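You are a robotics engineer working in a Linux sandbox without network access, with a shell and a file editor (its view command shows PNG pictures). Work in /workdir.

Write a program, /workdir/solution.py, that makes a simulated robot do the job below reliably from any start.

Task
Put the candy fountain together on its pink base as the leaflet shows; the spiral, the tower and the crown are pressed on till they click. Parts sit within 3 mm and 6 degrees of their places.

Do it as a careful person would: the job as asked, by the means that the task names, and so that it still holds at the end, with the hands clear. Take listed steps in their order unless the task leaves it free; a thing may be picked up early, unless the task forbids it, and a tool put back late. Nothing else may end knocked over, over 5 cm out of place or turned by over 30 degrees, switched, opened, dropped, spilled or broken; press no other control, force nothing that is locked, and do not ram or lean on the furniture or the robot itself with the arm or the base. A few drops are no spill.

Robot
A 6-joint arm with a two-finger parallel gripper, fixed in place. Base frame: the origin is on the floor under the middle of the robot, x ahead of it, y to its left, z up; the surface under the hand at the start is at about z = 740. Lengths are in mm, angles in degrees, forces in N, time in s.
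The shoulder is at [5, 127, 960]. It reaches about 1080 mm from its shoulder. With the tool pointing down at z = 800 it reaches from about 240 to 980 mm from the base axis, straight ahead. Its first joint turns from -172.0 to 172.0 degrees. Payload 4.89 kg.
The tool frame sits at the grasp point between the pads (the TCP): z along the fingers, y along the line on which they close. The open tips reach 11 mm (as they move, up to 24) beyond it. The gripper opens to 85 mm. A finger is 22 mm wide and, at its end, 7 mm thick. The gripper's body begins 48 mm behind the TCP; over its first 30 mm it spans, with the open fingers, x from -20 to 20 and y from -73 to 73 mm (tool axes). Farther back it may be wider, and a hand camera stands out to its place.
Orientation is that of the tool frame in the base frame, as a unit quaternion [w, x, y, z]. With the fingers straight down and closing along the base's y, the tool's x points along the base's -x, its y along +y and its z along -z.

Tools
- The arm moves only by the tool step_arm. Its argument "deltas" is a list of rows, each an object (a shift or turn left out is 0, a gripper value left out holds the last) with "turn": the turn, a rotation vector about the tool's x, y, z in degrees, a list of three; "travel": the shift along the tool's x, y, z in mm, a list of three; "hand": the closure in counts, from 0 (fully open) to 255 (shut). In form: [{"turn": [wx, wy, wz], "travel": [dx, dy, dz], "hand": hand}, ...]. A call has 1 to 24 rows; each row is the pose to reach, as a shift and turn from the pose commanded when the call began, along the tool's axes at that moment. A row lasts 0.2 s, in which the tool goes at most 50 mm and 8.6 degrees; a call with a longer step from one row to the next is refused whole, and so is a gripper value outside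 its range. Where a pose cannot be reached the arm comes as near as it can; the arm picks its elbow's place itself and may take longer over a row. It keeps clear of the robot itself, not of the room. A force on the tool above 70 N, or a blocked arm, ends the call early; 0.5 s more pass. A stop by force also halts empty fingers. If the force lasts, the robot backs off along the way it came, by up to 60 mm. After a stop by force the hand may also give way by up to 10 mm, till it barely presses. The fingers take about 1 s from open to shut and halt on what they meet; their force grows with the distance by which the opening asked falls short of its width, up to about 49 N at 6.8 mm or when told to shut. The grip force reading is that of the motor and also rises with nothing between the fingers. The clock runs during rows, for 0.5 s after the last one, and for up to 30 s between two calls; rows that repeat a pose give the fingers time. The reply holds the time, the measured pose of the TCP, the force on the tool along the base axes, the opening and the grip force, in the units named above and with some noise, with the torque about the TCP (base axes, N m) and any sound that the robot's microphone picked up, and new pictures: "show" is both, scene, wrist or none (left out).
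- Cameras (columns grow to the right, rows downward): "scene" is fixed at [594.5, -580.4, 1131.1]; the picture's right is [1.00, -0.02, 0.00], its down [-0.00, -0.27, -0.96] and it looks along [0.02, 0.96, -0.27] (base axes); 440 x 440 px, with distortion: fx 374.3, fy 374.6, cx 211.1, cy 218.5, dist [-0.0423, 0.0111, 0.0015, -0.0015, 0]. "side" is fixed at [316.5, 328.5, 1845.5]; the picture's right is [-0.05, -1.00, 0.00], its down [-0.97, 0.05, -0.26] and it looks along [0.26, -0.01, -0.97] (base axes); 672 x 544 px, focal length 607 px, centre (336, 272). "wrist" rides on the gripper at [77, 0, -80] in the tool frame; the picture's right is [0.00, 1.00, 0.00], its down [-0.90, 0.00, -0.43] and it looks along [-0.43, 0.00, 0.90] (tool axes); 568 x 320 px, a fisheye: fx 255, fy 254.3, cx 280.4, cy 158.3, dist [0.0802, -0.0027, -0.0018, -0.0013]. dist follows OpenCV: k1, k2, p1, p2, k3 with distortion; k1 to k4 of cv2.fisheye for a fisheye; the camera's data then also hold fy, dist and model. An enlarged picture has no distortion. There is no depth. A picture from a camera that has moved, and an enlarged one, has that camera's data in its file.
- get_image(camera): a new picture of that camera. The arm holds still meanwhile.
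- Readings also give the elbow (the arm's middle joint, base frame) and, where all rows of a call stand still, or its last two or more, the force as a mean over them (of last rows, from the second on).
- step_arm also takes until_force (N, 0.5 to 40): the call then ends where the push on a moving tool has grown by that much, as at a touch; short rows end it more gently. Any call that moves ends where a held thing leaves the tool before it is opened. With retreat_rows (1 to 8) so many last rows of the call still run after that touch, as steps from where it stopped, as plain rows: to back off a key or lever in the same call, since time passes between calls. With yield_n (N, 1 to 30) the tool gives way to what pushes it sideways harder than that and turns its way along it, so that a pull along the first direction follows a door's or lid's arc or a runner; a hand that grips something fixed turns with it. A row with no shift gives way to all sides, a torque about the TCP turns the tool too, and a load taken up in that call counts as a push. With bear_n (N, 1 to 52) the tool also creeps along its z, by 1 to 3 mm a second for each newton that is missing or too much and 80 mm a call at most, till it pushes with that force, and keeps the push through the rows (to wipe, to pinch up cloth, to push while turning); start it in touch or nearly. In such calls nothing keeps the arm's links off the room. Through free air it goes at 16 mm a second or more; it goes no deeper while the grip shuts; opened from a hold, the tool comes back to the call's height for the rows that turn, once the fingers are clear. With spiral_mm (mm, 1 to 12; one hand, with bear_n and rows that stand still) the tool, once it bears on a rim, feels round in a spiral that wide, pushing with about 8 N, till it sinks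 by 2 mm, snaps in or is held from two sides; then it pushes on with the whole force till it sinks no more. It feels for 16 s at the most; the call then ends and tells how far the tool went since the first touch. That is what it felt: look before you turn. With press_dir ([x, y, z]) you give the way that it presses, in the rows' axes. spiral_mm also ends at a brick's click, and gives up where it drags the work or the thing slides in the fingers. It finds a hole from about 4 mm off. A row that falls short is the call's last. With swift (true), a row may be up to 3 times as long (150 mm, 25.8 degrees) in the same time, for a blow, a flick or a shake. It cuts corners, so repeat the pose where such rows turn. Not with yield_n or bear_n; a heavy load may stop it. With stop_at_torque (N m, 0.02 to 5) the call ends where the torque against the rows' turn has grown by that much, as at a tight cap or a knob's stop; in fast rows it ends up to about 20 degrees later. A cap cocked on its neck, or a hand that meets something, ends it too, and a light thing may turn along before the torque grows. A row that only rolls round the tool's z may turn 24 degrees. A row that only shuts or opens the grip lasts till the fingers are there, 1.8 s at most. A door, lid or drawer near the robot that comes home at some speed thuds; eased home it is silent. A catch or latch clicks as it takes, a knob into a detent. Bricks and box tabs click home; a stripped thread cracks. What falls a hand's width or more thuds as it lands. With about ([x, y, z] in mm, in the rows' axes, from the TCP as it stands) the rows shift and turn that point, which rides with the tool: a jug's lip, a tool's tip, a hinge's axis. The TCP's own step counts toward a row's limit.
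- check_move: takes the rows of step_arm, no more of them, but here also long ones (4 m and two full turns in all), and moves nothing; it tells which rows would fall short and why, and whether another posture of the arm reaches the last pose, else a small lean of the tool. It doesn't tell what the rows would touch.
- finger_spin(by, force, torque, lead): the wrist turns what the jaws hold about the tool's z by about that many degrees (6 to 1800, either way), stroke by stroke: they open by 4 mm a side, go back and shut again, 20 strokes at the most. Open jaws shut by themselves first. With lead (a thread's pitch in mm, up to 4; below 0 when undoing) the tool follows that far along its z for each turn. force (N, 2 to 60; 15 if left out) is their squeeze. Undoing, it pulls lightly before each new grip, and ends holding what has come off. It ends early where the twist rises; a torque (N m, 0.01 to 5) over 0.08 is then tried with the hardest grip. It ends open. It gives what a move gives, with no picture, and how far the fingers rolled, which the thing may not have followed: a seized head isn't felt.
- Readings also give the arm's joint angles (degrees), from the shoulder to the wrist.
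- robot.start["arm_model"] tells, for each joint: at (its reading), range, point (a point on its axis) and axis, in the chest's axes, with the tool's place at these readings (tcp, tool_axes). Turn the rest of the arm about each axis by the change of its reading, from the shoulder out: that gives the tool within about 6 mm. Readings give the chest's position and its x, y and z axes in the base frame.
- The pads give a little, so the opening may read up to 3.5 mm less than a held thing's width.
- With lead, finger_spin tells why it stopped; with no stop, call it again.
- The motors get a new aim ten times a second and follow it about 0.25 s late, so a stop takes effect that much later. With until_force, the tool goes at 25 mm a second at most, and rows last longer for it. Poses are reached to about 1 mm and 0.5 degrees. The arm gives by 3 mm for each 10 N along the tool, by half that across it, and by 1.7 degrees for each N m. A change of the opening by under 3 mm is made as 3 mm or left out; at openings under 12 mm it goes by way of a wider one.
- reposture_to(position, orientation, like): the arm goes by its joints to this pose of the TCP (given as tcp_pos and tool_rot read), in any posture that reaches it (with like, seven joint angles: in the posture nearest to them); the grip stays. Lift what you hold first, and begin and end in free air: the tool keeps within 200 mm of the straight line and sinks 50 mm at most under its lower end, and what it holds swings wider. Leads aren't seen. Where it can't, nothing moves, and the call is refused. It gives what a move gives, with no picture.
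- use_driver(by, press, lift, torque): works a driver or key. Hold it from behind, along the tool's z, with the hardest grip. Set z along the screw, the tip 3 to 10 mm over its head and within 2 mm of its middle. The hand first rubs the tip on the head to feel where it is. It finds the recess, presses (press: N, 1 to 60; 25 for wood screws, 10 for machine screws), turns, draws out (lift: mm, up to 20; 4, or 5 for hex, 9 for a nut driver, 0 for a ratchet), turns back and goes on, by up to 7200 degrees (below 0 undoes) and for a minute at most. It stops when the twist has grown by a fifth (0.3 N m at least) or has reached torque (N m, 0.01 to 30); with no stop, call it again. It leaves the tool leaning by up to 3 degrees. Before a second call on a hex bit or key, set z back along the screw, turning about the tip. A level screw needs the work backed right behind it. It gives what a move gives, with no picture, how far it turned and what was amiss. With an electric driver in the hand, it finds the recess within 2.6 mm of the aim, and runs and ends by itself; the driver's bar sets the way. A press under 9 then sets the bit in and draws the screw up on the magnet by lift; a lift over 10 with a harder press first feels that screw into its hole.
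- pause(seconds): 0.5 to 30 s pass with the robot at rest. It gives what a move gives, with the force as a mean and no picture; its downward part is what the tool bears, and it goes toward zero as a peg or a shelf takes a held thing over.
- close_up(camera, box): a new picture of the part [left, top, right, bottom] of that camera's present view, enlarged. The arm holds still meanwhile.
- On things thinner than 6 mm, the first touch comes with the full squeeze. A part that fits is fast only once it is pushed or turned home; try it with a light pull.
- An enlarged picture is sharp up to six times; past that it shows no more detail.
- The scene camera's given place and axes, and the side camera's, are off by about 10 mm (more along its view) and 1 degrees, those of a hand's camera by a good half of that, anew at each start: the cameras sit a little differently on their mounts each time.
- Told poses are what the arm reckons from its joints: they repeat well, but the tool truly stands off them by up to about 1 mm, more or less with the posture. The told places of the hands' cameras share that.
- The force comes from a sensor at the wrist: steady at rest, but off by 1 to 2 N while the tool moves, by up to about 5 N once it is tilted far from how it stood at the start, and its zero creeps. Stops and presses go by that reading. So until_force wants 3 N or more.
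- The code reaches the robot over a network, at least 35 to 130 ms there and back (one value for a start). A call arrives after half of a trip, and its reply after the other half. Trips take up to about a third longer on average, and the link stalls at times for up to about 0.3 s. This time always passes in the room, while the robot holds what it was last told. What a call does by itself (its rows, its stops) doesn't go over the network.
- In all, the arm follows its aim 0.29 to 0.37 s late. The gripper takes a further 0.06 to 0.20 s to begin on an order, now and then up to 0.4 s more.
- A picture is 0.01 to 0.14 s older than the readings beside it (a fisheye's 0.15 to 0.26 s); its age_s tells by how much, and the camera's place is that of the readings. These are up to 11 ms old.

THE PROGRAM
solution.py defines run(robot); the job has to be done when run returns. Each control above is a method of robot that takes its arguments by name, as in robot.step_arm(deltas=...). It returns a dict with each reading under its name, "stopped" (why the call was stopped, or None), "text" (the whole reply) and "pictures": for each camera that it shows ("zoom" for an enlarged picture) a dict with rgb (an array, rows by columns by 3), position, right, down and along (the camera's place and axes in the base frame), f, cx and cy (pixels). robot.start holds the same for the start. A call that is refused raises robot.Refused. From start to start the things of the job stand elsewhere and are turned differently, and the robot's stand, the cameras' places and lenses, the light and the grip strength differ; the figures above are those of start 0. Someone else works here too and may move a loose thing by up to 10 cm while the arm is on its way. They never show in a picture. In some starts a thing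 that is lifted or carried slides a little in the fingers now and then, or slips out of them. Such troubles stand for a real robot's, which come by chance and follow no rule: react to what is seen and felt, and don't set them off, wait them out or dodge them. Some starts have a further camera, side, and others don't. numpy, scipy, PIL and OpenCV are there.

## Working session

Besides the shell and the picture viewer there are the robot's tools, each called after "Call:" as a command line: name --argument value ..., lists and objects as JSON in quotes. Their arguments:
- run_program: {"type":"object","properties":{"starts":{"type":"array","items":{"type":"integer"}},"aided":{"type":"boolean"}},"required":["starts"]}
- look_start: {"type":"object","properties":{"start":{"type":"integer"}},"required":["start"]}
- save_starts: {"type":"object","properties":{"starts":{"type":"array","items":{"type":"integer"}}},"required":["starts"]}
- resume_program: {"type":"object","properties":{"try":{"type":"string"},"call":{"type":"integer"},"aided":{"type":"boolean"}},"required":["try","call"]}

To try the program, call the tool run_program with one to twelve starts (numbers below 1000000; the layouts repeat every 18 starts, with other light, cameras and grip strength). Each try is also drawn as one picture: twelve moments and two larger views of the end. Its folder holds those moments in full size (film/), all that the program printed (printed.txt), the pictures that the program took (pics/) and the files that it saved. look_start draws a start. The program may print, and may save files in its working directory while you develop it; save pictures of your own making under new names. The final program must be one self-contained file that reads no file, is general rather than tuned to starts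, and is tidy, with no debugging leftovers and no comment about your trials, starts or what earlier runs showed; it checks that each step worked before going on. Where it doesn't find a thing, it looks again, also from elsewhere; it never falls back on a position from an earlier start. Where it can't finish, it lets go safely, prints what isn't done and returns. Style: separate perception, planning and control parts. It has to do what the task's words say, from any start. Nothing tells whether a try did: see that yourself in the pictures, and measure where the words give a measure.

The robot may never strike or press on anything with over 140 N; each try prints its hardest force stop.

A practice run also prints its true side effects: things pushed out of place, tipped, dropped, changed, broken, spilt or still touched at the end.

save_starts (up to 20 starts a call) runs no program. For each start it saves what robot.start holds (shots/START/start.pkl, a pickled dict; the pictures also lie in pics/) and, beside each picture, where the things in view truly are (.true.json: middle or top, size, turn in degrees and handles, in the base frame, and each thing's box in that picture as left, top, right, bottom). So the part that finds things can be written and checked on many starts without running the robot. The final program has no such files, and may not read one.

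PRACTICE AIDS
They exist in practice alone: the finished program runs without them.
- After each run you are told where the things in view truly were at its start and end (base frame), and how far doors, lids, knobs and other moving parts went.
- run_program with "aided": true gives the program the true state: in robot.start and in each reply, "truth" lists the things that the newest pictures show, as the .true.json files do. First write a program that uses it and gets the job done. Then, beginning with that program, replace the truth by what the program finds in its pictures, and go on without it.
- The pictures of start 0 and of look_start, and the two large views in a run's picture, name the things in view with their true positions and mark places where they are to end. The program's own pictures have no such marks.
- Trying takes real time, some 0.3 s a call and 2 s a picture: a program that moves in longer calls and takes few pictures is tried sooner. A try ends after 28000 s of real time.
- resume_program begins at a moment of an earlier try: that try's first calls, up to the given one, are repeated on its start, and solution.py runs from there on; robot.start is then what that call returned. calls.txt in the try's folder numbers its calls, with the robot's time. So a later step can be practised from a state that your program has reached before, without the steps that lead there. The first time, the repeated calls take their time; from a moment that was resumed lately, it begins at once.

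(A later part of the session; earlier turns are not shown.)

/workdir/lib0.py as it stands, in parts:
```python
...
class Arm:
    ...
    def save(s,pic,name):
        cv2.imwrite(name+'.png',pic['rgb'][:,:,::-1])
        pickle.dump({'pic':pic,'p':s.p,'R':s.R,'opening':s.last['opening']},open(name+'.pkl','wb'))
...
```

Call:
run_program --starts '[3600,3607,3609,3610,3611,3612,3615,3616,7205,7213]'

```text
start 3600: the program ran to its end; ended at 619 s after 342 calls; force stops 0; side effects: none; picture: runs/036_start3600/film.png
truly, at the start (base frame, mm): fountain base middle [583.0, 381.0, 787.0], turned -45.0 degrees; fountain basin middle [480.0, 559.0, 758.0], turned 36.0 degrees; spindle seal middle [411.0, 379.0, 744.0], turned 42.0 degrees; large tier middle [745.0, 261.0, 756.0], turned -36.0 degrees; medium tier middle [672.0, 108.0, 754.0], turned -77.0 degrees; small tier middle [840.0, 119.0, 753.0], turned 132.0 degrees; spiral guide middle [853.0, 309.0, 748.0], turned -9.0 degrees; spiral feeder middle [278.0, 518.0, 808.0], turned -27.0 degrees; fountain tower middle [445.0, 789.0, 765.0], turned 75.0 degrees; fountain crown middle [936.0, 165.0, 756.0], turned -4.0 degrees
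truly, at the end (base frame, mm): fountain base middle [583.0, 381.0, 787.0], turned -45.0 degrees; fountain basin middle [585.0, 384.0, 810.0], turned 6.0 degrees; spindle seal middle [586.0, 385.0, 813.0], turned 43.0 degrees; large tier middle [585.0, 385.0, 841.0], turned -20.0 degrees; medium tier middle [586.0, 385.0, 869.0], turned -29.0 degrees; small tier middle [585.0, 384.0, 894.0], turned 162.0 degrees; spiral guide middle [586.0, 385.0, 924.0], turned 7.0 degrees; spiral feeder middle [586.0, 384.0, 873.0], turned -57.0 degrees; fountain tower middle [585.0, 384.0, 859.0], turned -40.0 degrees; fountain crown middle [585.0, 384.0, 930.0], turned 26.0 degrees; leaflet middle [746.0, 662.0, 873.0], turned -42.0 degrees; drying peg middle [278.0, 518.0, 753.0], turned -27.0 degrees
Medium tier: it slipped out of the fingers.
The fountain is put together.

start 3607: the program ran to its end; ended at 684 s after 350 calls; force stops 0; side effects: none; picture: runs/036_start3607/film.png
truly, at the start (base frame, mm): fountain base middle [356.0, 479.0, 787.0], turned 46.0 degrees; fountain basin middle [474.0, 615.0, 758.0], turned 135.0 degrees; spindle seal middle [491.0, 394.0, 744.0], turned 131.0 degrees; large tier middle [620.0, 469.0, 756.0], turned -94.0 degrees; medium tier middle [725.0, 278.0, 754.0], turned 172.0 degrees; small tier middle [814.0, 382.0, 753.0], turned 62.0 degrees; spiral guide middle [790.0, 181.0, 748.0], turned 116.0 degrees; spiral feeder middle [231.0, 611.0, 808.0], turned -75.0 degrees; fountain tower middle [400.0, 770.0, 765.0], turned 119.0 degrees; fountain crown middle [907.0, 208.0, 756.0], turned -90.0 degrees; drying peg middle [231.0, 611.0, 753.0], turned -75.0 degrees
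truly, at the end (base frame, mm): fountain base middle [356.0, 479.0, 787.0], turned 46.0 degrees; fountain basin middle [353.0, 482.0, 810.0], turned 135.0 degrees; spindle seal middle [353.0, 482.0, 813.0], turned 144.0 degrees; large tier middle [353.0, 482.0, 841.0], turned -79.0 degrees; medium tier middle [354.0, 482.0, 869.0], turned -157.0 degrees; small tier middle [354.0, 482.0, 894.0], turned 92.0 degrees; spiral guide middle [353.0, 482.0, 924.0], turned 155.0 degrees; spiral feeder middle [353.0, 482.0, 873.0], turned -89.0 degrees; fountain tower middle [353.0, 482.0, 859.0], turned -14.0 degrees; fountain crown middle [353.0, 482.0, 930.0], turned -45.0 degrees; drying peg middle [231.0, 611.0, 753.0], turned -75.0 degrees
Medium tier: it slipped out of the fingers.
The fountain is put together.

start 3609: the program ran to its end; ended at 734 s after 393 calls; force stops 0; side effects: none; picture: runs/036_start3609/film.png
truly, at the start (base frame, mm): fountain base middle [589.0, 372.0, 787.0], turned -43.0 degrees; fountain basin middle [429.0, 498.0, 758.0], turned 45.0 degrees; spindle seal middle [237.0, 511.0, 744.0], turned 171.0 degrees; large tier middle [737.0, 290.0, 756.0], turned -132.0 degrees; medium tier middle [613.0, 173.0, 754.0], turned 167.0 degrees; small tier middle [860.0, 120.0, 753.0], turned -20.0 degrees; spiral guide middle [729.0, 130.0, 748.0], turned 110.0 degrees; spiral feeder middle [299.0, 609.0, 808.0], turned -39.0 degrees; fountain tower middle [399.0, 700.0, 765.0], turned 143.0 degrees; fountain crown middle [697.0, 28.0, 756.0], turned -55.0 degrees; drying peg middle [299.0, 609.0, 753.0], turned -39.0 degrees
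truly, at the end (base frame, mm): fountain base middle [589.0, 372.0, 787.0], turned -43.0 degrees; fountain basin middle [592.0, 375.0, 810.0], turned 45.0 degrees; spindle seal middle [592.0, 375.0, 813.0], turned 119.0 degrees; large tier middle [593.0, 375.0, 841.0], turned -121.0 degrees; medium tier middle [592.0, 375.0, 869.0], turned -179.0 degrees; small tier middle [593.0, 376.0, 894.0], turned 17.0 degrees; spiral guide middle [592.0, 375.0, 924.0], turned 138.0 degrees; spiral feeder middle [591.0, 375.0, 873.0], turned -88.0 degrees; fountain tower middle [592.0, 375.0, 859.0], turned -177.0 degrees; fountain crown middle [592.0, 375.0, 930.0], turned -25.0 degrees; leaflet middle [803.0, 513.0, 873.0], turned -48.0 degrees
Seal: it doesn't show in the fingers as it should.
Seal: it slipped out of the fingers.
Spiral: it slipped out of the fingers.
The fountain is put together.

start 3610: the program ran to its end; ended at 581 s after 315 calls; force stops 0; side effects: none; picture: runs/036_start3610/film.png
truly, at the start (base frame, mm): fountain base middle [487.0, 451.0, 787.0], turned -135.0 degrees; fountain basin middle [343.0, 312.0, 758.0], turned -152.0 degrees; spindle seal middle [298.0, 635.0, 744.0], turned 145.0 degrees; large tier middle [648.0, 300.0, 756.0], turned 58.0 degrees; medium tier middle [712.0, 147.0, 754.0], turned 66.0 degrees; small tier middle [479.0, 202.0, 753.0], turned 95.0 degrees; spiral guide middle [611.0, 97.0, 748.0], turned 54.0 degrees; spiral feeder middle [268.0, 459.0, 808.0], turned -32.0 degrees; fountain tower middle [444.0, 749.0, 765.0], turned -142.0 degrees; fountain crown middle [670.0, -5.0, 756.0], turned 130.0 degrees; drying peg middle [268.0, 459.0, 753.0], turned -32.0 degrees
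truly, at the end (base frame, mm): fountain base middle [487.0, 451.0, 787.0], turned -135.0 degrees; fountain basin middle [490.0, 448.0, 810.0], turned -138.0 degrees; spindle seal middle [490.0, 449.0, 813.0], turned 115.0 degrees; large tier middle [490.0, 448.0, 841.0], turned 73.0 degrees; medium tier middle [490.0, 448.0, 869.0], turned 96.0 degrees; small tier middle [490.0, 448.0, 894.0], turned 125.0 degrees; spiral guide middle [490.0, 448.0, 924.0], turned 83.0 degrees; spiral feeder middle [490.0, 448.0, 873.0], turned -47.0 degrees; fountain tower middle [490.0, 448.0, 859.0], turned -176.0 degrees; fountain crown middle [490.0, 448.0, 930.0], turned 175.0 degrees; drying peg middle [268.0, 459.0, 753.0], turned -32.0 degrees; leaflet middle [726.0, 563.0, 873.0], turned -45.0 degrees
Basin: it is no longer where it was.
The fountain is put together.

start 3611: the program ran to its end; ended at 628 s after 335 calls; force stops 0; side effects: none; picture: runs/036_start3611/film.png
truly, at the start (base frame, mm): fountain base middle [574.0, 507.0, 787.0], turned -47.0 degrees; fountain basin middle [380.0, 584.0, 758.0], turned -165.0 degrees; spindle seal middle [229.0, 641.0, 744.0], turned 126.0 degrees; large tier middle [791.0, 431.0, 756.0], turned -29.0 degrees; medium tier middle [649.0, 358.0, 754.0], turned -36.0 degrees; small tier middle [803.0, 152.0, 753.0], turned -155.0 degrees; spiral guide middle [486.0, 401.0, 748.0], turned 58.0 degrees; spiral feeder middle [311.0, 743.0, 808.0], turned -44.0 degrees; fountain tower middle [315.0, 861.0, 765.0], turned 39.0 degrees; fountain crown middle [876.0, 295.0, 756.0], turned -56.0 degrees
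truly, at the end (base frame, mm): fountain base middle [574.0, 507.0, 787.0], turned -47.0 degrees; fountain basin middle [577.0, 510.0, 810.0], turned 180.0 degrees; spindle seal middle [577.0, 510.0, 813.0], turned 98.0 degrees; large tier middle [576.0, 510.0, 841.0], turned -19.0 degrees; medium tier middle [577.0, 510.0, 869.0], turned -21.0 degrees; small tier middle [577.0, 510.0, 894.0], turned -125.0 degrees; spiral guide middle [577.0, 510.0, 924.0], turned 57.0 degrees; spiral feeder middle [577.0, 510.0, 873.0], turned -74.0 degrees; fountain tower middle [577.0, 510.0, 859.0], turned -130.0 degrees; fountain crown middle [577.0, 510.0, 930.0], turned -25.0 degrees; leaflet middle [749.0, 784.0, 873.0], turned -44.0 degrees
The fountain is put together.

start 3612: the program ran to its end; ended at 557 s after 322 calls; force stops 0; side effects: none; picture: runs/036_start3612/film.png
truly, at the start (base frame, mm): fountain base middle [589.0, 385.0, 787.0], turned -149.0 degrees; fountain basin middle [481.0, 570.0, 758.0], turned -40.0 degrees; spindle seal middle [520.0, 252.0, 744.0], turned -53.0 degrees; large tier middle [764.0, 290.0, 756.0], turned -53.0 degrees; medium tier middle [654.0, 212.0, 754.0], turned -44.0 degrees; small tier middle [795.0, 86.0, 753.0], turned 160.0 degrees; spiral guide middle [699.0, 112.0, 748.0], turned -122.0 degrees; spiral feeder middle [389.0, 674.0, 808.0], turned -26.0 degrees; fountain tower middle [323.0, 449.0, 765.0], turned 111.0 degrees; fountain crown middle [860.0, 172.0, 756.0], turned 129.0 degrees
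truly, at the end (base frame, mm): fountain base middle [589.0, 385.0, 787.0], turned -149.0 degrees; fountain basin middle [591.0, 381.0, 810.0], turned -58.0 degrees; spindle seal middle [591.0, 381.0, 813.0], turned -53.0 degrees; large tier middle [591.0, 382.0, 841.0], turned -35.0 degrees; medium tier middle [590.0, 381.0, 869.0], turned -29.0 degrees; small tier middle [590.0, 381.0, 894.0], turned -170.0 degrees; spiral guide middle [591.0, 381.0, 924.0], turned -92.0 degrees; spiral feeder middle [591.0, 381.0, 873.0], turned -56.0 degrees; fountain tower middle [591.0, 381.0, 859.0], turned -170.0 degrees; fountain crown middle [591.0, 381.0, 930.0], turned 144.0 degrees; leaflet middle [851.0, 535.0, 873.0], turned -56.0 degrees
The fountain is put together.

start 3615: the program ran to its end; ended at 546 s after 310 calls; force stops 0; side effects: none; picture: runs/036_start3615/film.png
truly, at the start (base frame, mm): fountain base middle [552.0, 423.0, 787.0], turned -50.0 degrees; fountain basin middle [450.0, 602.0, 758.0], turned -51.0 degrees; spindle seal middle [445.0, 361.0, 744.0], turned 141.0 degrees; large tier middle [669.0, 298.0, 756.0], turned -20.0 degrees; medium tier middle [742.0, 51.0, 754.0], turned -58.0 degrees; small tier middle [511.0, 236.0, 753.0], turned -75.0 degrees; spiral guide middle [812.0, 200.0, 748.0], turned -77.0 degrees; spiral feeder middle [249.0, 589.0, 808.0], turned -42.0 degrees; fountain tower middle [345.0, 389.0, 765.0], turned -178.0 degrees; fountain crown middle [885.0, 312.0, 756.0], turned 87.0 degrees
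truly, at the end (base frame, mm): fountain base middle [552.0, 423.0, 787.0], turned -50.0 degrees; fountain basin middle [555.0, 425.0, 810.0], turned -66.0 degrees; spindle seal middle [556.0, 426.0, 813.0], turned 153.0 degrees; large tier middle [554.0, 425.0, 841.0], turned -6.0 degrees; medium tier middle [555.0, 424.0, 869.0], turned -32.0 degrees; small tier middle [554.0, 424.0, 894.0], turned -60.0 degrees; spiral guide middle [555.0, 425.0, 924.0], turned -63.0 degrees; spiral feeder middle [555.0, 426.0, 873.0], turned -74.0 degrees; fountain tower middle [555.0, 425.0, 859.0], turned 145.0 degrees; fountain crown middle [555.0, 425.0, 930.0], turned 103.0 degrees; leaflet middle [758.0, 653.0, 873.0], turned -46.0 degrees
The fountain is put together.

start 3616: the program ran to its end; ended at 611 s after 338 calls; force stops 0; side effects: none; picture: runs/036_start3616/film.png
truly, at the start (base frame, mm): fountain base middle [588.0, 618.0, 787.0], turned -21.0 degrees; fountain basin middle [397.0, 695.0, 758.0], turned -47.0 degrees; spindle seal middle [528.0, 491.0, 744.0], turned -42.0 degrees; large tier middle [728.0, 481.0, 756.0], turned -55.0 degrees; medium tier middle [611.0, 398.0, 754.0], turned -46.0 degrees; small tier middle [774.0, 273.0, 753.0], turned 82.0 degrees; spiral guide middle [584.0, 250.0, 748.0], turned -124.0 degrees; spiral feeder middle [249.0, 778.0, 808.0], turned -53.0 degrees; fountain tower middle [325.0, 563.0, 765.0], turned -54.0 degrees; fountain crown middle [515.0, 346.0, 756.0], turned -98.0 degrees
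truly, at the end (base frame, mm): fountain base middle [588.0, 618.0, 787.0], turned -21.0 degrees; fountain basin middle [590.0, 621.0, 810.0], turned -62.0 degrees; spindle seal middle [590.0, 622.0, 813.0], turned -31.0 degrees; large tier middle [590.0, 621.0, 841.0], turned -39.0 degrees; medium tier middle [590.0, 622.0, 869.0], turned -31.0 degrees; small tier middle [590.0, 622.0, 894.0], turned 112.0 degrees; spiral guide middle [590.0, 622.0, 924.0], turned -94.0 degrees; spiral feeder middle [590.0, 622.0, 873.0], turned -76.0 degrees; fountain tower middle [590.0, 621.0, 859.0], turned -72.0 degrees; fountain crown middle [590.0, 621.0, 930.0], turned -83.0 degrees; leaflet middle [813.0, 725.0, 873.0], turned -49.0 degrees
Small tier: it slipped out of the fingers.
The fountain is put together.

start 7205: the program ran to its end; ended at 690 s after 367 calls; force stops 0; side effects: none; picture: runs/036_start7205/film.png
truly, at the start (base frame, mm): fountain base middle [585.0, 429.0, 787.0], turned -64.0 degrees; fountain basin middle [458.0, 796.0, 758.0], turned -135.0 degrees; spindle seal middle [403.0, 474.0, 744.0], turned -52.0 degrees; large tier middle [748.0, 343.0, 756.0], turned 145.0 degrees; medium tier middle [654.0, 223.0, 754.0], turned -117.0 degrees; small tier middle [688.0, 593.0, 753.0], turned 50.0 degrees; spiral guide middle [890.0, 256.0, 748.0], turned 124.0 degrees; spiral feeder middle [364.0, 650.0, 808.0], turned -22.0 degrees; fountain tower middle [462.0, 598.0, 765.0], turned 44.0 degrees; fountain crown middle [971.0, 414.0, 756.0], turned 59.0 degrees
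truly, at the end (base frame, mm): fountain base middle [585.0, 429.0, 787.0], turned -64.0 degrees; fountain basin middle [590.0, 432.0, 810.0], turned -174.0 degrees; spindle seal middle [589.0, 431.0, 813.0], turned -69.0 degrees; large tier middle [590.0, 431.0, 841.0], turned 159.0 degrees; medium tier middle [590.0, 432.0, 869.0], turned -101.0 degrees; small tier middle [589.0, 432.0, 894.0], turned 50.0 degrees; spiral guide middle [590.0, 431.0, 924.0], turned 138.0 degrees; spiral feeder middle [589.0, 431.0, 873.0], turned -52.0 degrees; fountain tower middle [590.0, 432.0, 859.0], turned -107.0 degrees; fountain crown middle [590.0, 432.0, 930.0], turned 74.0 degrees; drying peg middle [364.0, 650.0, 753.0], turned -22.0 degrees
The fountain is put together.

start 7213: the program ran to its end; ended at 628 s after 346 calls; force stops 0; side effects: none; picture: runs/036_start7213/film.png
truly, at the start (base frame, mm): fountain base middle [397.0, -468.0, 787.0], turned 135.0 degrees; fountain basin middle [578.0, -356.0, 758.0], turned -146.0 degrees; spindle seal middle [471.0, -538.0, 744.0], turned 24.0 degrees; large tier middle [346.0, -630.0, 756.0], turned -132.0 degrees; medium tier middle [195.0, -512.0, 754.0], turned -9.0 degrees; small tier middle [166.0, -723.0, 753.0], turned -69.0 degrees; spiral guide middle [302.0, -340.0, 748.0], turned 68.0 degrees; spiral feeder middle [463.0, -223.0, 808.0], turned -161.0 degrees; fountain tower middle [872.0, -370.0, 765.0], turned -149.0 degrees; fountain crown middle [274.0, -761.0, 756.0], turned -63.0 degrees; drying peg middle [463.0, -223.0, 753.0], turned -161.0 degrees
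truly, at the end (base frame, mm): fountain base middle [397.0, -468.0, 787.0], turned 135.0 degrees; fountain basin middle [394.0, -471.0, 810.0], turned -162.0 degrees; spindle seal middle [395.0, -471.0, 813.0], turned 9.0 degrees; large tier middle [394.0, -472.0, 841.0], turned -118.0 degrees; medium tier middle [394.0, -471.0, 869.0], turned 7.0 degrees; small tier middle [394.0, -471.0, 894.0], turned -44.0 degrees; spiral guide middle [394.0, -471.0, 924.0], turned 70.0 degrees; spiral feeder middle [394.0, -471.0, 873.0], turned -176.0 degrees; fountain tower middle [394.0, -471.0, 859.0], turned 176.0 degrees; fountain crown middle [394.0, -471.0, 930.0], turned -48.0 degrees; drying peg middle [463.0, -223.0, 753.0], turned -161.0 degrees; leaflet middle [647.0, -656.0, 873.0], turned -138.0 degrees
The fountain is put together.
```

```bash
cd /workdir && cmp solution.py final_035.py && cmp solution.py runs/036_start3600/solution.py && echo same; for d in runs/036*; do echo "== $d: $(wc -l < $d/calls.txt) calls"; cat $d/printed.txt; done; ls runs/036_start3609/film; grep -n -i "click" solution.py
```

```text
same
== runs/036_start3600: 342 calls
Medium tier: it slipped out of the fingers.
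The fountain is put together.
== runs/036_start3607: 350 calls
Medium tier: it slipped out of the fingers.
The fountain is put together.
== runs/036_start3609: 393 calls
Seal: it doesn't show in the fingers as it should.
Seal: it slipped out of the fingers.
Spiral: it slipped out of the fingers.
The fountain is put together.
== runs/036_start3610: 315 calls
Basin: it is no longer where it was.
The fountain is put together.
== runs/036_start3611: 335 calls
The fountain is put together.
== runs/036_start3612: 322 calls
The fountain is put together.
== runs/036_start3615: 310 calls
The fountain is put together.
== runs/036_start3616: 338 calls
Small tier: it slipped out of the fingers.
The fountain is put together.
== runs/036_start7205: 367 calls
The fountain is put together.
== runs/036_start7213: 346 calls
The fountain is put together.
00_0s.png
01_29s.png
02_67s.png
03_95s.png
04_127s.png
05_166s.png
06_235s.png
07_295s.png
08_369s.png
09_460s.png
10_605s.png
11_734s.png
355:Step = namedtuple("Step", "shape seat host tight let_go holds press clicks push steepest deepest",
1386:        self.clicks = 0
1398:        self.clicks += any("snap" in line or "click" in line for line in heard)
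1831:        self.pressed = set()        # the parts that have clicked, or have had the hardest press
1902:        unloaded, clicks = arm.force[2], arm.clicks
1904:        if step.push and arm.clicks == clicks and angle_between(self.worker.load.grip.axis, -UP) < 10:
1906:        if arm.clicks > clicks:
1927:        tool, clicks = Frame(tool.p, arm.tool.R), arm.clicks
1933:            if arm.clicks > clicks or arm.tool.p[2] < seated + (-3.0 if step.clicks else 0.8):
1958:            if centred and abs(pose.p[2] - seat.p[2]) < 2 and (shape in self.pressed or not step.clicks):
```

View /workdir/runs/036_start3609/film.png

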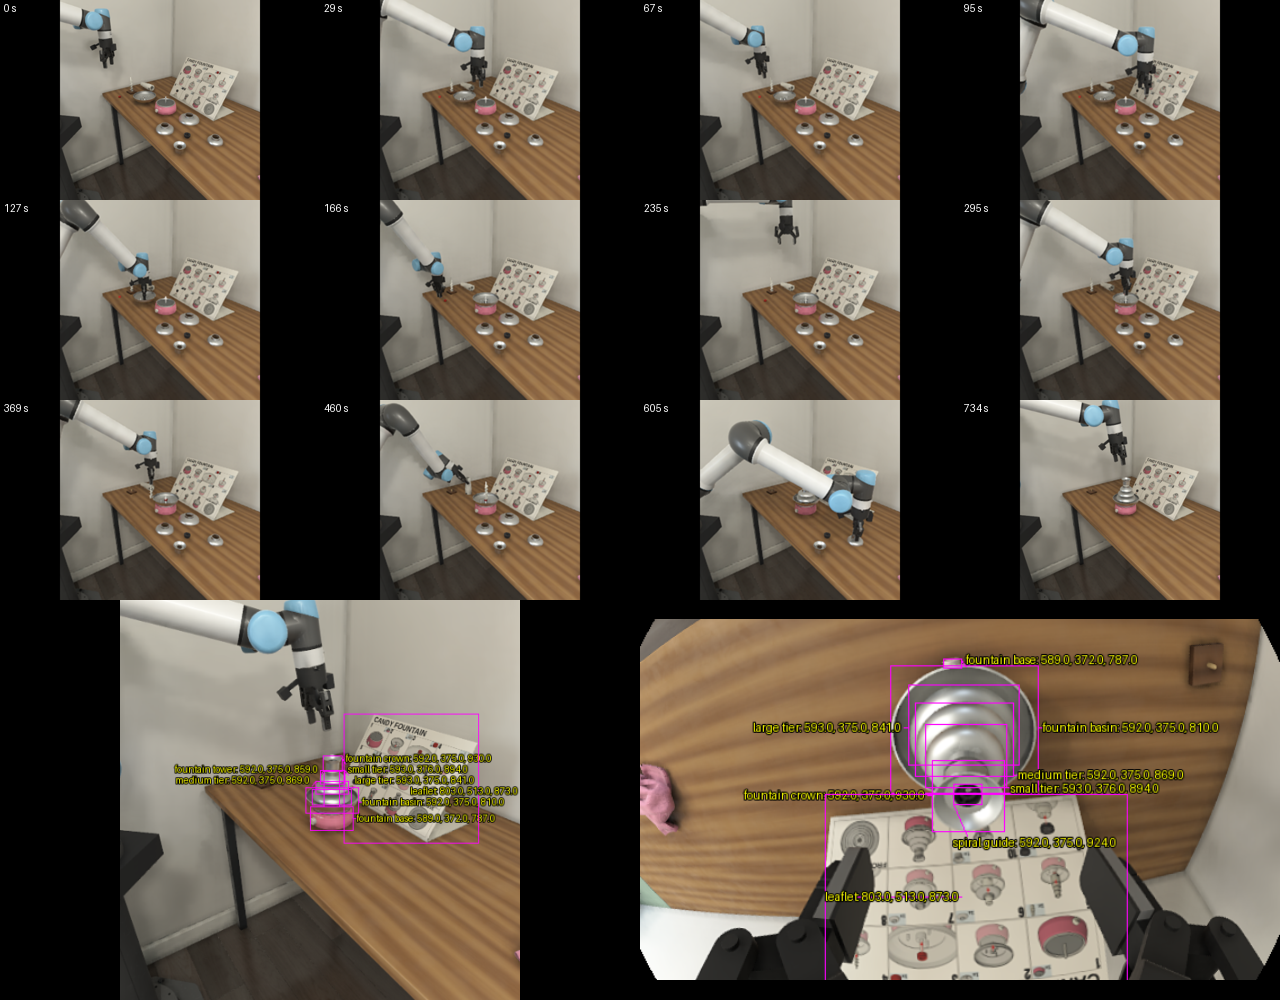

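```bash
cd /workdir && sed -n 350,385p solution.py; sed -n 1825,2027p solution.py
```

```text
Press = namedtuple("Press", "opening height offset", defaults=(0.0,))
# A step of the leaflet.  seat: the height of the part's foot over the table once it is home.  host: the part
# that centres it.  The fit gets tight so far over the seat (tight); the part is lowered to deepest, and may be
# let go from let_go on.  The first hold is the one for putting it on, with the hand pitched by steepest at most.
# It is pushed with so many N while it is held.
Step = namedtuple("Step", "shape seat host tight let_go holds press clicks push steepest deepest",
                  defaults=(None, False, 0.0, 0, -2.5))


def tier_holds(tier, width, low):
    """By the collar, and by the rim for a tier that lies upside down."""
    by_rim = [Hold(4.0, (0, 6), -13.0, 4.5, aside=side * (tier.radius - 2.0)) for side in (-1, 1)]
    return [Hold(width, (tier.height - 10.4, tier.height), low, 6.0), *by_rim]


STEPS = (
    Step(BASIN, 52.0, BASE, 42.0, 3.0, [Hold(20.8, (3, 16), 4.2, 2.8)]),
    Step(SEAL, 68.0, BASE, 26.0, 25.5, [Hold(20, (0, 9), -8, 6.0, 16.0)], Press(11, 9), deepest=21.0),
    Step(SPIRAL, 77.0, BASE, 17.0, 6.0,
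         [Hold(7, (93, 108.5), 94.5, 10.0), *(Hold(24, (low, low + 22), low, 5.0) for low in (15, 40, 65))],
         Press(0, 111.5, 3.5), True, 24.0, 45),
    Step(TOWER, 55.0, BASIN, 14.0, 5.0,
         [Hold(32, (102, 127), 107), Hold(50, (1, 50), 26), Hold(44, (52, 76), 53), Hold(38, (77, 100), 78)],
         Press(22, 128), True, 26.0),
    Step(LARGE, 84.6, BASIN, 26.0, 14.0, tier_holds(LARGE, 51, 23.8)),
    Step(MEDIUM, 114.2, BASIN, 25.0, 10.0, tier_holds(MEDIUM, 45, 20)),
    Step(SMALL, 141.0, BASIN, 29.0, 10.0, tier_holds(SMALL, 39, 17)),
    Step(GUIDE, 175.6, BASIN, 9.0, 4.0, [Hold(32, (7, 16), 8.5), Hold(32, (7, 16), 0)], Press(14, 16)),
    Step(CROWN, 174.0, BASIN, 16.0, 7.0, [Hold(54, (30, 31.3), 19), Hold(39, (0, 20), 0)], Press(14, 20.9), True),
)


# ======================================================================================
# Perception: pictures, and fitting a part's edges to them
# ======================================================================================


    def __init__(self, robot):
        self.worker = Worker(robot)
        self.arm, self.room = self.worker.arm, self.worker.room
        self.scout = Scout(self.worker)
        self.fountain = Fountain(self.worker, self.scout)
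        self.pressed = set()        # the parts that have clicked, or have had the hardest press
        self.failed = []            # the tool's poses at which the present part couldn't be taken

    def take(self, step):
        """Takes a part up.  Tells whether it can go on the fountain as it is held."""
        if step.shape is BASIN:
            self.scout.find_pins()
        shape, pose = step.shape, self.room.parts[step.shape]
        grasp = plan_grasp(self.room, step, pose, self.failed)
        self.failed.append(grasp.tool)
        self.arm.set_opening(grasp.hold.width + 2 * grasp.hold.play)
        self.worker.travel(approach_to(grasp.tool))
        if self.scout.in_sight(shape):
            if not self.scout.still_there(shape):
                raise Setback("it is no longer where it was")
            grasp = carried_along(grasp, pose, self.room.parts[shape])
        self.pressed.discard(shape)
        self.worker.grip(shape, grasp)
        self.failed.clear()
        self.rise_clear()
        return grasp.regrasps == 0

    def rise_clear(self):
        """Where the hand is over the fountain, raises it and its load above the top."""
        arm, load = self.arm, self.worker.load
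        if self.fountain.under(arm.tool.p):
            foot = self.worker.held.points(load.shape.bulk)[:, 2].min() if load else arm.tool.p[2] - 40
            arm.go([arm.tool.shifted(max(self.fountain.top + HOVER - foot, 0) * UP)], 8.0)

    def bring_over(self, step):
        """Carries the load low to the fountain's side, and from there up over it."""
        arm, worker, seat = self.arm, self.worker, self.fountain.seat(step)
        rise = self.fountain.top + HOVER - seat.p[2]
        goal = Frame(seat.p, swing(worker.held.axis, UP) @ worker.held.R) @ worker.load.grip.inverse
        goal = best_turn(self.room, goal, seat.p, rise, arm.tool, arm.opening, self.fountain.built).shifted(rise * UP)
        if not self.fountain.under(worker.held.p):
            worker.travel(staging(self.room, arm.tool, goal, arm.opening, worker.load))
        worker.travel(goal)

    def line_up(self, step):
        """Looks at the load and the fountain, and rights the load.  Gives the tool's pose that has it home."""
        arm, worker, throat = self.arm, self.worker, step.shape.throat
        if not worker.check_grip():
            raise Setback("it doesn't show in the fingers as it should")
        if not self.fountain.refit(4.0):
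            raise Setback("the fountain isn't where it was")
        if worker.held.tilt > 0.8:
            arm.go([arm.tool.turned(swing(worker.held.axis, UP), worker.held.at(throat)).shifted(2.0 * UP)], 4.0)
        return arm.tool.shifted(self.fountain.seat(step).at(throat) - worker.held.at(throat))

    def thread(self, step):
        """Lowers the load on the fountain as far as it goes without force."""
        arm = self.arm
        for search in (0, 0, 3, 5):
            goal, unloaded = self.line_up(step), arm.force[2]
            stages = [(arm.tool.p[2] - goal.p[2] - 4.0, 2.0), (step.tight + 5.0, 4.0), (step.tight - 5.0, 1.25),
                      (step.deepest, 2.5)]
            legs = [(goal.shifted(height * UP), stride) for height, stride in stages if height <= stages[0][0]]
            arm.feel(legs, NUDGE)
            if search and arm.tool.p[2] - goal.p[2] > step.let_go:
                arm.bear_down(NUDGE, spiral_mm=search)
                arm.relax(unloaded)
            if arm.tool.p[2] - goal.p[2] <= step.let_go:
                return
            arm.go([arm.tool.shifted(10.0 * UP)], 4.0)
        raise Setback("it doesn't go down on the fountain")

    def put_on(self, step):
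        """Puts the load on the fountain, pushes it as far as the grip allows and lets it go."""
        arm = self.arm
        self.bring_over(step)
        unloaded, clicks = arm.force[2], arm.clicks
        self.thread(step)
        if step.push and arm.clicks == clicks and angle_between(self.worker.load.grip.axis, -UP) < 10:
            arm.bear_down(step.push)
        if arm.clicks > clicks:
            self.pressed.add(step.shape)
        arm.relax(unloaded)
        self.worker.let_go(step.holds[0].play)
        self.draw_up(approach_to(arm.tool))

    def draw_up(self, back):
        """Draws the hand back to a pose and up over the fountain."""
        top = max(pose.at(shape.height)[2] for shape, pose in self.room.parts.items() if self.fountain.under(pose.p))
        self.arm.go([back, back.shifted(max(top + 50 - back.p[2], 0) * UP)], 12.0)

    def press_home(self, step):
        """Presses a part down with the fingertips, harder and harder till it is home."""
        arm, pose, press = self.arm, self.room.parts[step.shape], step.press
        spot_on, reach = pose.at(press.height), tip_reach(press.opening)
        seated = self.fountain.seat(step).p[2] + press.height + reach
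        rise = max(self.fountain.top - spot_on[2], 0) + 20
        tool = best_turn(self.room, Frame(spot_on + reach * UP + press.offset * Y, tool_down(0)), spot_on, rise,
                         arm.tool, press.opening, [*self.fountain.built, step.shape])
        arm.set_opening(press.opening)
        self.worker.travel(tool.shifted(rise * UP))
        tool, clicks = Frame(tool.p, arm.tool.R), arm.clicks
        arm.feel([(tool.shifted(height * UP), stride) for height, stride in ((rise - 5, 4.0), (6, 4.0), (-4, 1.5))])
        if arm.tool.p[2] > tool.p[2] + 4.0:
            raise Setback("the fingertips met something on their way to it")
        for force in (16, 26, 36, 46, 52):
            arm.bear_down(force)
            if arm.clicks > clicks or arm.tool.p[2] < seated + (-3.0 if step.clicks else 0.8):
                break
        if arm.tool.p[2] < seated - 3.0:
            raise Setback("the fingertips missed it")
        self.pressed.add(step.shape)
        self.room.parts[step.shape] = pose.shifted(min(arm.tool.p[2] - tool.p[2], 0) * UP)
        with suppress(Slip):        # fingertips that leave a part are told as having lost it
            self.draw_up(arm.tool)

    def find(self, shape):
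        """Finds a part that is not on the fountain's axis.  One that is hard to take may be leaning on something."""
        if not self.scout.locate(shape):
            if not (self.fountain.search(shape) or self.scout.search_closely(shape)):
                raise Setback("it wasn't found")
        elif len(self.failed) > 1:
            self.scout.search_round(shape, self.room.parts[shape].at(shape.height / 2), {})

    def advance(self, step):
        """Looks where a step's part is and does what is next for it."""
        shape, fountain = step.shape, self.fountain
        if self.worker.load:
            self.worker.set_down(step, self.scout.places)
        if (shape not in self.room.parts or fountain.bears(shape)) and fountain.inspect(step):
            pose, seat = self.room.parts[shape], fountain.seat(step)
            centred = level_distance(pose.at(shape.height / 2), seat.p) < 2.5 and pose.tilt < 5
            if centred and abs(pose.p[2] - seat.p[2]) < 2 and (shape in self.pressed or not step.clicks):
                return fountain.add(step)
            if centred and step.press and pose.p[2] - seat.p[2] < step.let_go + 2:
                return self.press_home(step)
        else:
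            self.find(shape)
        if self.take(step):
            self.put_on(step)

    def recover(self, step, setback):
        """Gets the hand free after a setback, and makes sure where the fountain stands."""
        worker, fountain, shape = self.worker, self.fountain, step.shape
        if worker.load and isinstance(setback, Slip) and not worker.still_holds():
            worker.let_go(5.0)
            if not fountain.bears(shape):
                self.room.parts[shape] = at_rest(shape, self.room.parts[shape], self.room.table)
        self.rise_clear()
        if worker.load:
            worker.set_down(step, self.scout.places)
            fountain.look_at(step)

    def prepare(self):
        """Surveys the table.  Tells whether that worked."""
        for _ in range(3):
            try:
                self.scout.survey()
                return True
            except Setback as setback:
                print(f"Survey: {setback}.")
        return False

    def do(self, step):
        """Carries out a step of the leaflet.  Tells whether its part is home."""
        setback = None
        for _ in range(ACTIONS):
            try:
                if setback:
                    self.recover(step, setback)
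                setback = None
                self.advance(step)
            except Setback as error:
                print(f"{step.shape.name.capitalize()}: {error}.")
                setback = error
            if step.shape in self.fountain.built:
                return True
        self.give_up(step, setback)
        return False

    def give_up(self, step, setback):
        """Leaves the hand empty and clear."""
        with suppress(Setback):
            self.recover(step, setback)
        if self.worker.load:
            with suppress(Setback):
                start = self.arm.tool
                self.arm.feel([(start.shifted((self.room.table - start.p[2]) * UP), 2.5)])
                self.worker.let_go(7.0)
                self.arm.go([start.shifted(LIFT * UP)], 10.0)


def run(robot):
    assembly = Assembly(robot)
    left = list(STEPS)
    if assembly.prepare():
        while left and assembly.do(left[0]):
            del left[0]
    if left:
        print("Not done, and not on the fountain:", ", ".join(step.shape.name for step in left))
    else:
        print("The fountain is put together.")
```

```bash
cd /workdir && python3 -c "
from PIL import Image, ImageDraw
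import glob
ds=sorted(glob.glob('runs/036_*'))
W=Image.new('RGB',(5*360,2*360))
for i,d in enumerate(ds):
    f=sorted(glob.glob(d+'/film/11_*'))[0]
    im=Image.open(f).convert('RGB'); w,h=im.size
    im=im.crop((int(w*.2),int(h*.15),int(w*.85),int(h*.8))).resize((360,360),Image.LANCZOS)
    ImageDraw.Draw(im).text((4,4),d[-4:],fill=(255,0,0))
    W.paste(im,(i%5*360,i//5*360))
W.save('view/ends_036.png')
"; cat x_hook.py | head -60
```

```text
# ---------------- development hook ----------------
import time as _time, pickle as _pickle, traceback as _tb
np.set_printoptions(precision=1,suppress=True,linewidth=200)
_log=open('log.txt','w'); _S={'t':0,'n':0,'v':0,'truth':{},'t0':_time.time(),'depth':0,'w':None}
_NAMES={'base':'fountain base','basin':'fountain basin','seal':'spindle seal','spiral':'spiral feeder','tower':'fountain tower','guide':'spiral guide','crown':'fountain crown'}
def _L(*a): print(f"[{_S['n']:3d} {_S['t']:5.0f}s]",*a,file=_log,flush=True)
class _Spy:
    def __init__(s,r): s.r=r; s.start=r.start; s.Refused=r.Refused
    def __getattr__(s,k):
        f=getattr(s.r,k)
        def g(**kw):
            rep=f(**kw); _S['n']+=1; _S['t']=rep.get('time_s',_S['t'])
            for t in rep.get('truth') or []:
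                o=_S['truth'].get(t['name']); _S['truth'][t['name']]=t
                if o and np.linalg.norm(np.subtract(o['centre'],t['centre']))>15 and t['foot_top_z'][0]<755 and o['foot_top_z'][0]<755: _L('  ~truth moved',t['name'],o['centre'],'->',t['centre'],t['tilt'])
            if k=='step_arm':
                ex=[x for x in rep['text'].split('\n') if x.split(':')[0] not in('time_s','tcp_pos','tool_rot','wrist_force','ft_torque','opening','grip_force','joint angles','elbow','chest position','chest axes',"joints allow a turn about the tool's z of",'mean force','truth') and x.strip()]
                opt={a:b for a,b in kw.items() if a not in('deltas','press_dir')}
                if ex or 'bear_n' in opt or kw['deltas'][0].get('hand',0)>=200 or (opt and _S.get('goal') and np.hypot(*(_S['goal'].p-rep['tcp_pos'])[:2])<9):
                    _L('   arm',opt or kw['deltas'][0].get('hand',''),np.array(rep['tcp_pos']),'F',np.array(rep['wrist_force']),'o',rep['opening'],'|'.join(ex).replace('the force on the tool changed by as much as was asked','TOUCH').replace("; the commanded pose now lies on the row's line, as far along as the tool got",'')[:300])
            return rep
        return g
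def _ov(view,group,others,text):
    im=np.asarray(view.picture['rgb'])[:,:,::-1].astype(np.uint8).copy()
    P,N,o,w=edge_terms(view,group,others,0.7)
    if len(P):
        for u,ww in zip(view.project(P),w): cv2.circle(im,(int(u[0]*16),int(u[1]*16)),18,(0,255,0) if ww>0.4 else (255,0,255),-1,cv2.LINE_AA,4)
    cv2.putText(im,text,(3,im.shape[0]-8),0,0.7,(0,255,255),2)
    cv2.imwrite(f"o{view.id:03d}_{text.split()[1]}.jpg",im)
_vi=View.__init__
def _vinit(s,picture,mount,tool,opening):
    _vi(s,picture,mount,tool,opening); _S['v']+=1; s.id=_S['v']
    w=_S['w']
    _pickle.dump({'pic':{**picture,'rgb':cv2.imencode('.png',np.asarray(picture['rgb']))[1]},'p':tool.p,'R':tool.R,'opening':opening,'mount':mount,'call':_S['n'],'truth':dict(_S['truth']),
        'parts':{k.name:tuple(v) for k,v in w.room.parts.items()},'load':w.load and (w.load.shape.name,tuple(w.load.grip)),'table':w.room.table,'blocks':[tuple(b) for b in w.room.blocks],'top':w.room.top and tuple(w.room.top)},open(f'v{s.id:03d}.pkl','wb'))
View.__init__=_vinit
def _tr(shape,pose):
    t=_S['truth'].get(_NAMES.get(shape.name,shape.name))
    return f"err {pose.at(shape.height/2)-t['centre']} tt {t['tilt']}" if t else ''
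def _fitlog(name,oi):
    f=globals()[name]
    def g(view,shape,*a,**k):
        _S['depth']+=1; r=f(view,shape,*a,**k); _S['depth']-=1
        if _S['depth']==0 and r:
            ex=''
            if name=='fit_held':
                gr=view.tool.inverse@r.pose; ex=f"slid {gr.at(shape.height)-a[0].at(shape.height)} {angle_between(gr.axis,a[0].axis):.1f}deg"
            if name in('fit_seated','fit_threaded'): sg=unit((a[0].p-view.eye)*[1,1,0]); of=r.pose.at(shape.height/2)-a[0].at(shape.height/2); ex=f"off along {of@sg:.2f} across {of@np.cross(UP,sg):.2f} z {of[2]:.2f}"
            _L(f"  v{view.id} {name} {shape.name} m={r.match:.2f} n={r.count} {r.pose.p} tilt {r.pose.tilt:.1f}",ex,_tr(shape,r.pose))
            _ov(view,{shape:r.pose},a[oi],f"v{view.id} {shape.name.split()[0]} {r.match:.2f}")
        return r
    globals()[name]=g
for _n in ('fit_resting','fit_held','fit_seated','fit_threaded'): _fitlog(_n,-1)
_spot=spot
def spot(view,masks,shape,*a):
    _S['depth']+=1; r=_spot(view,masks,shape,*a); _S['depth']-=1
    return r
_st=stands_there
def stands_there(view,masks,shape,fit,others):
    r=_st(view,masks,shape,fit,others)
```

View /workdir/view/ends_036.png

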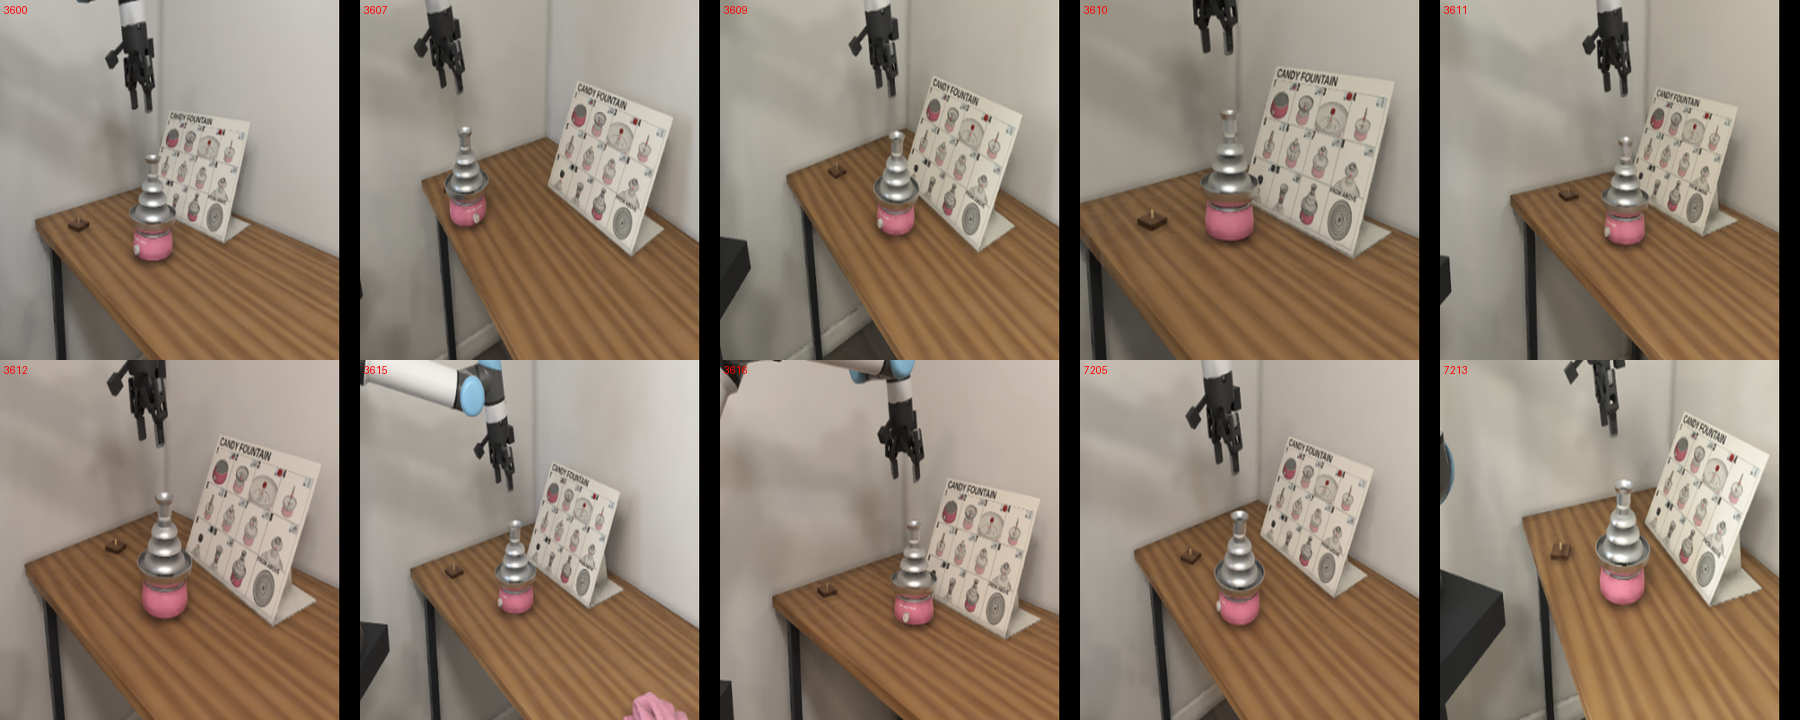

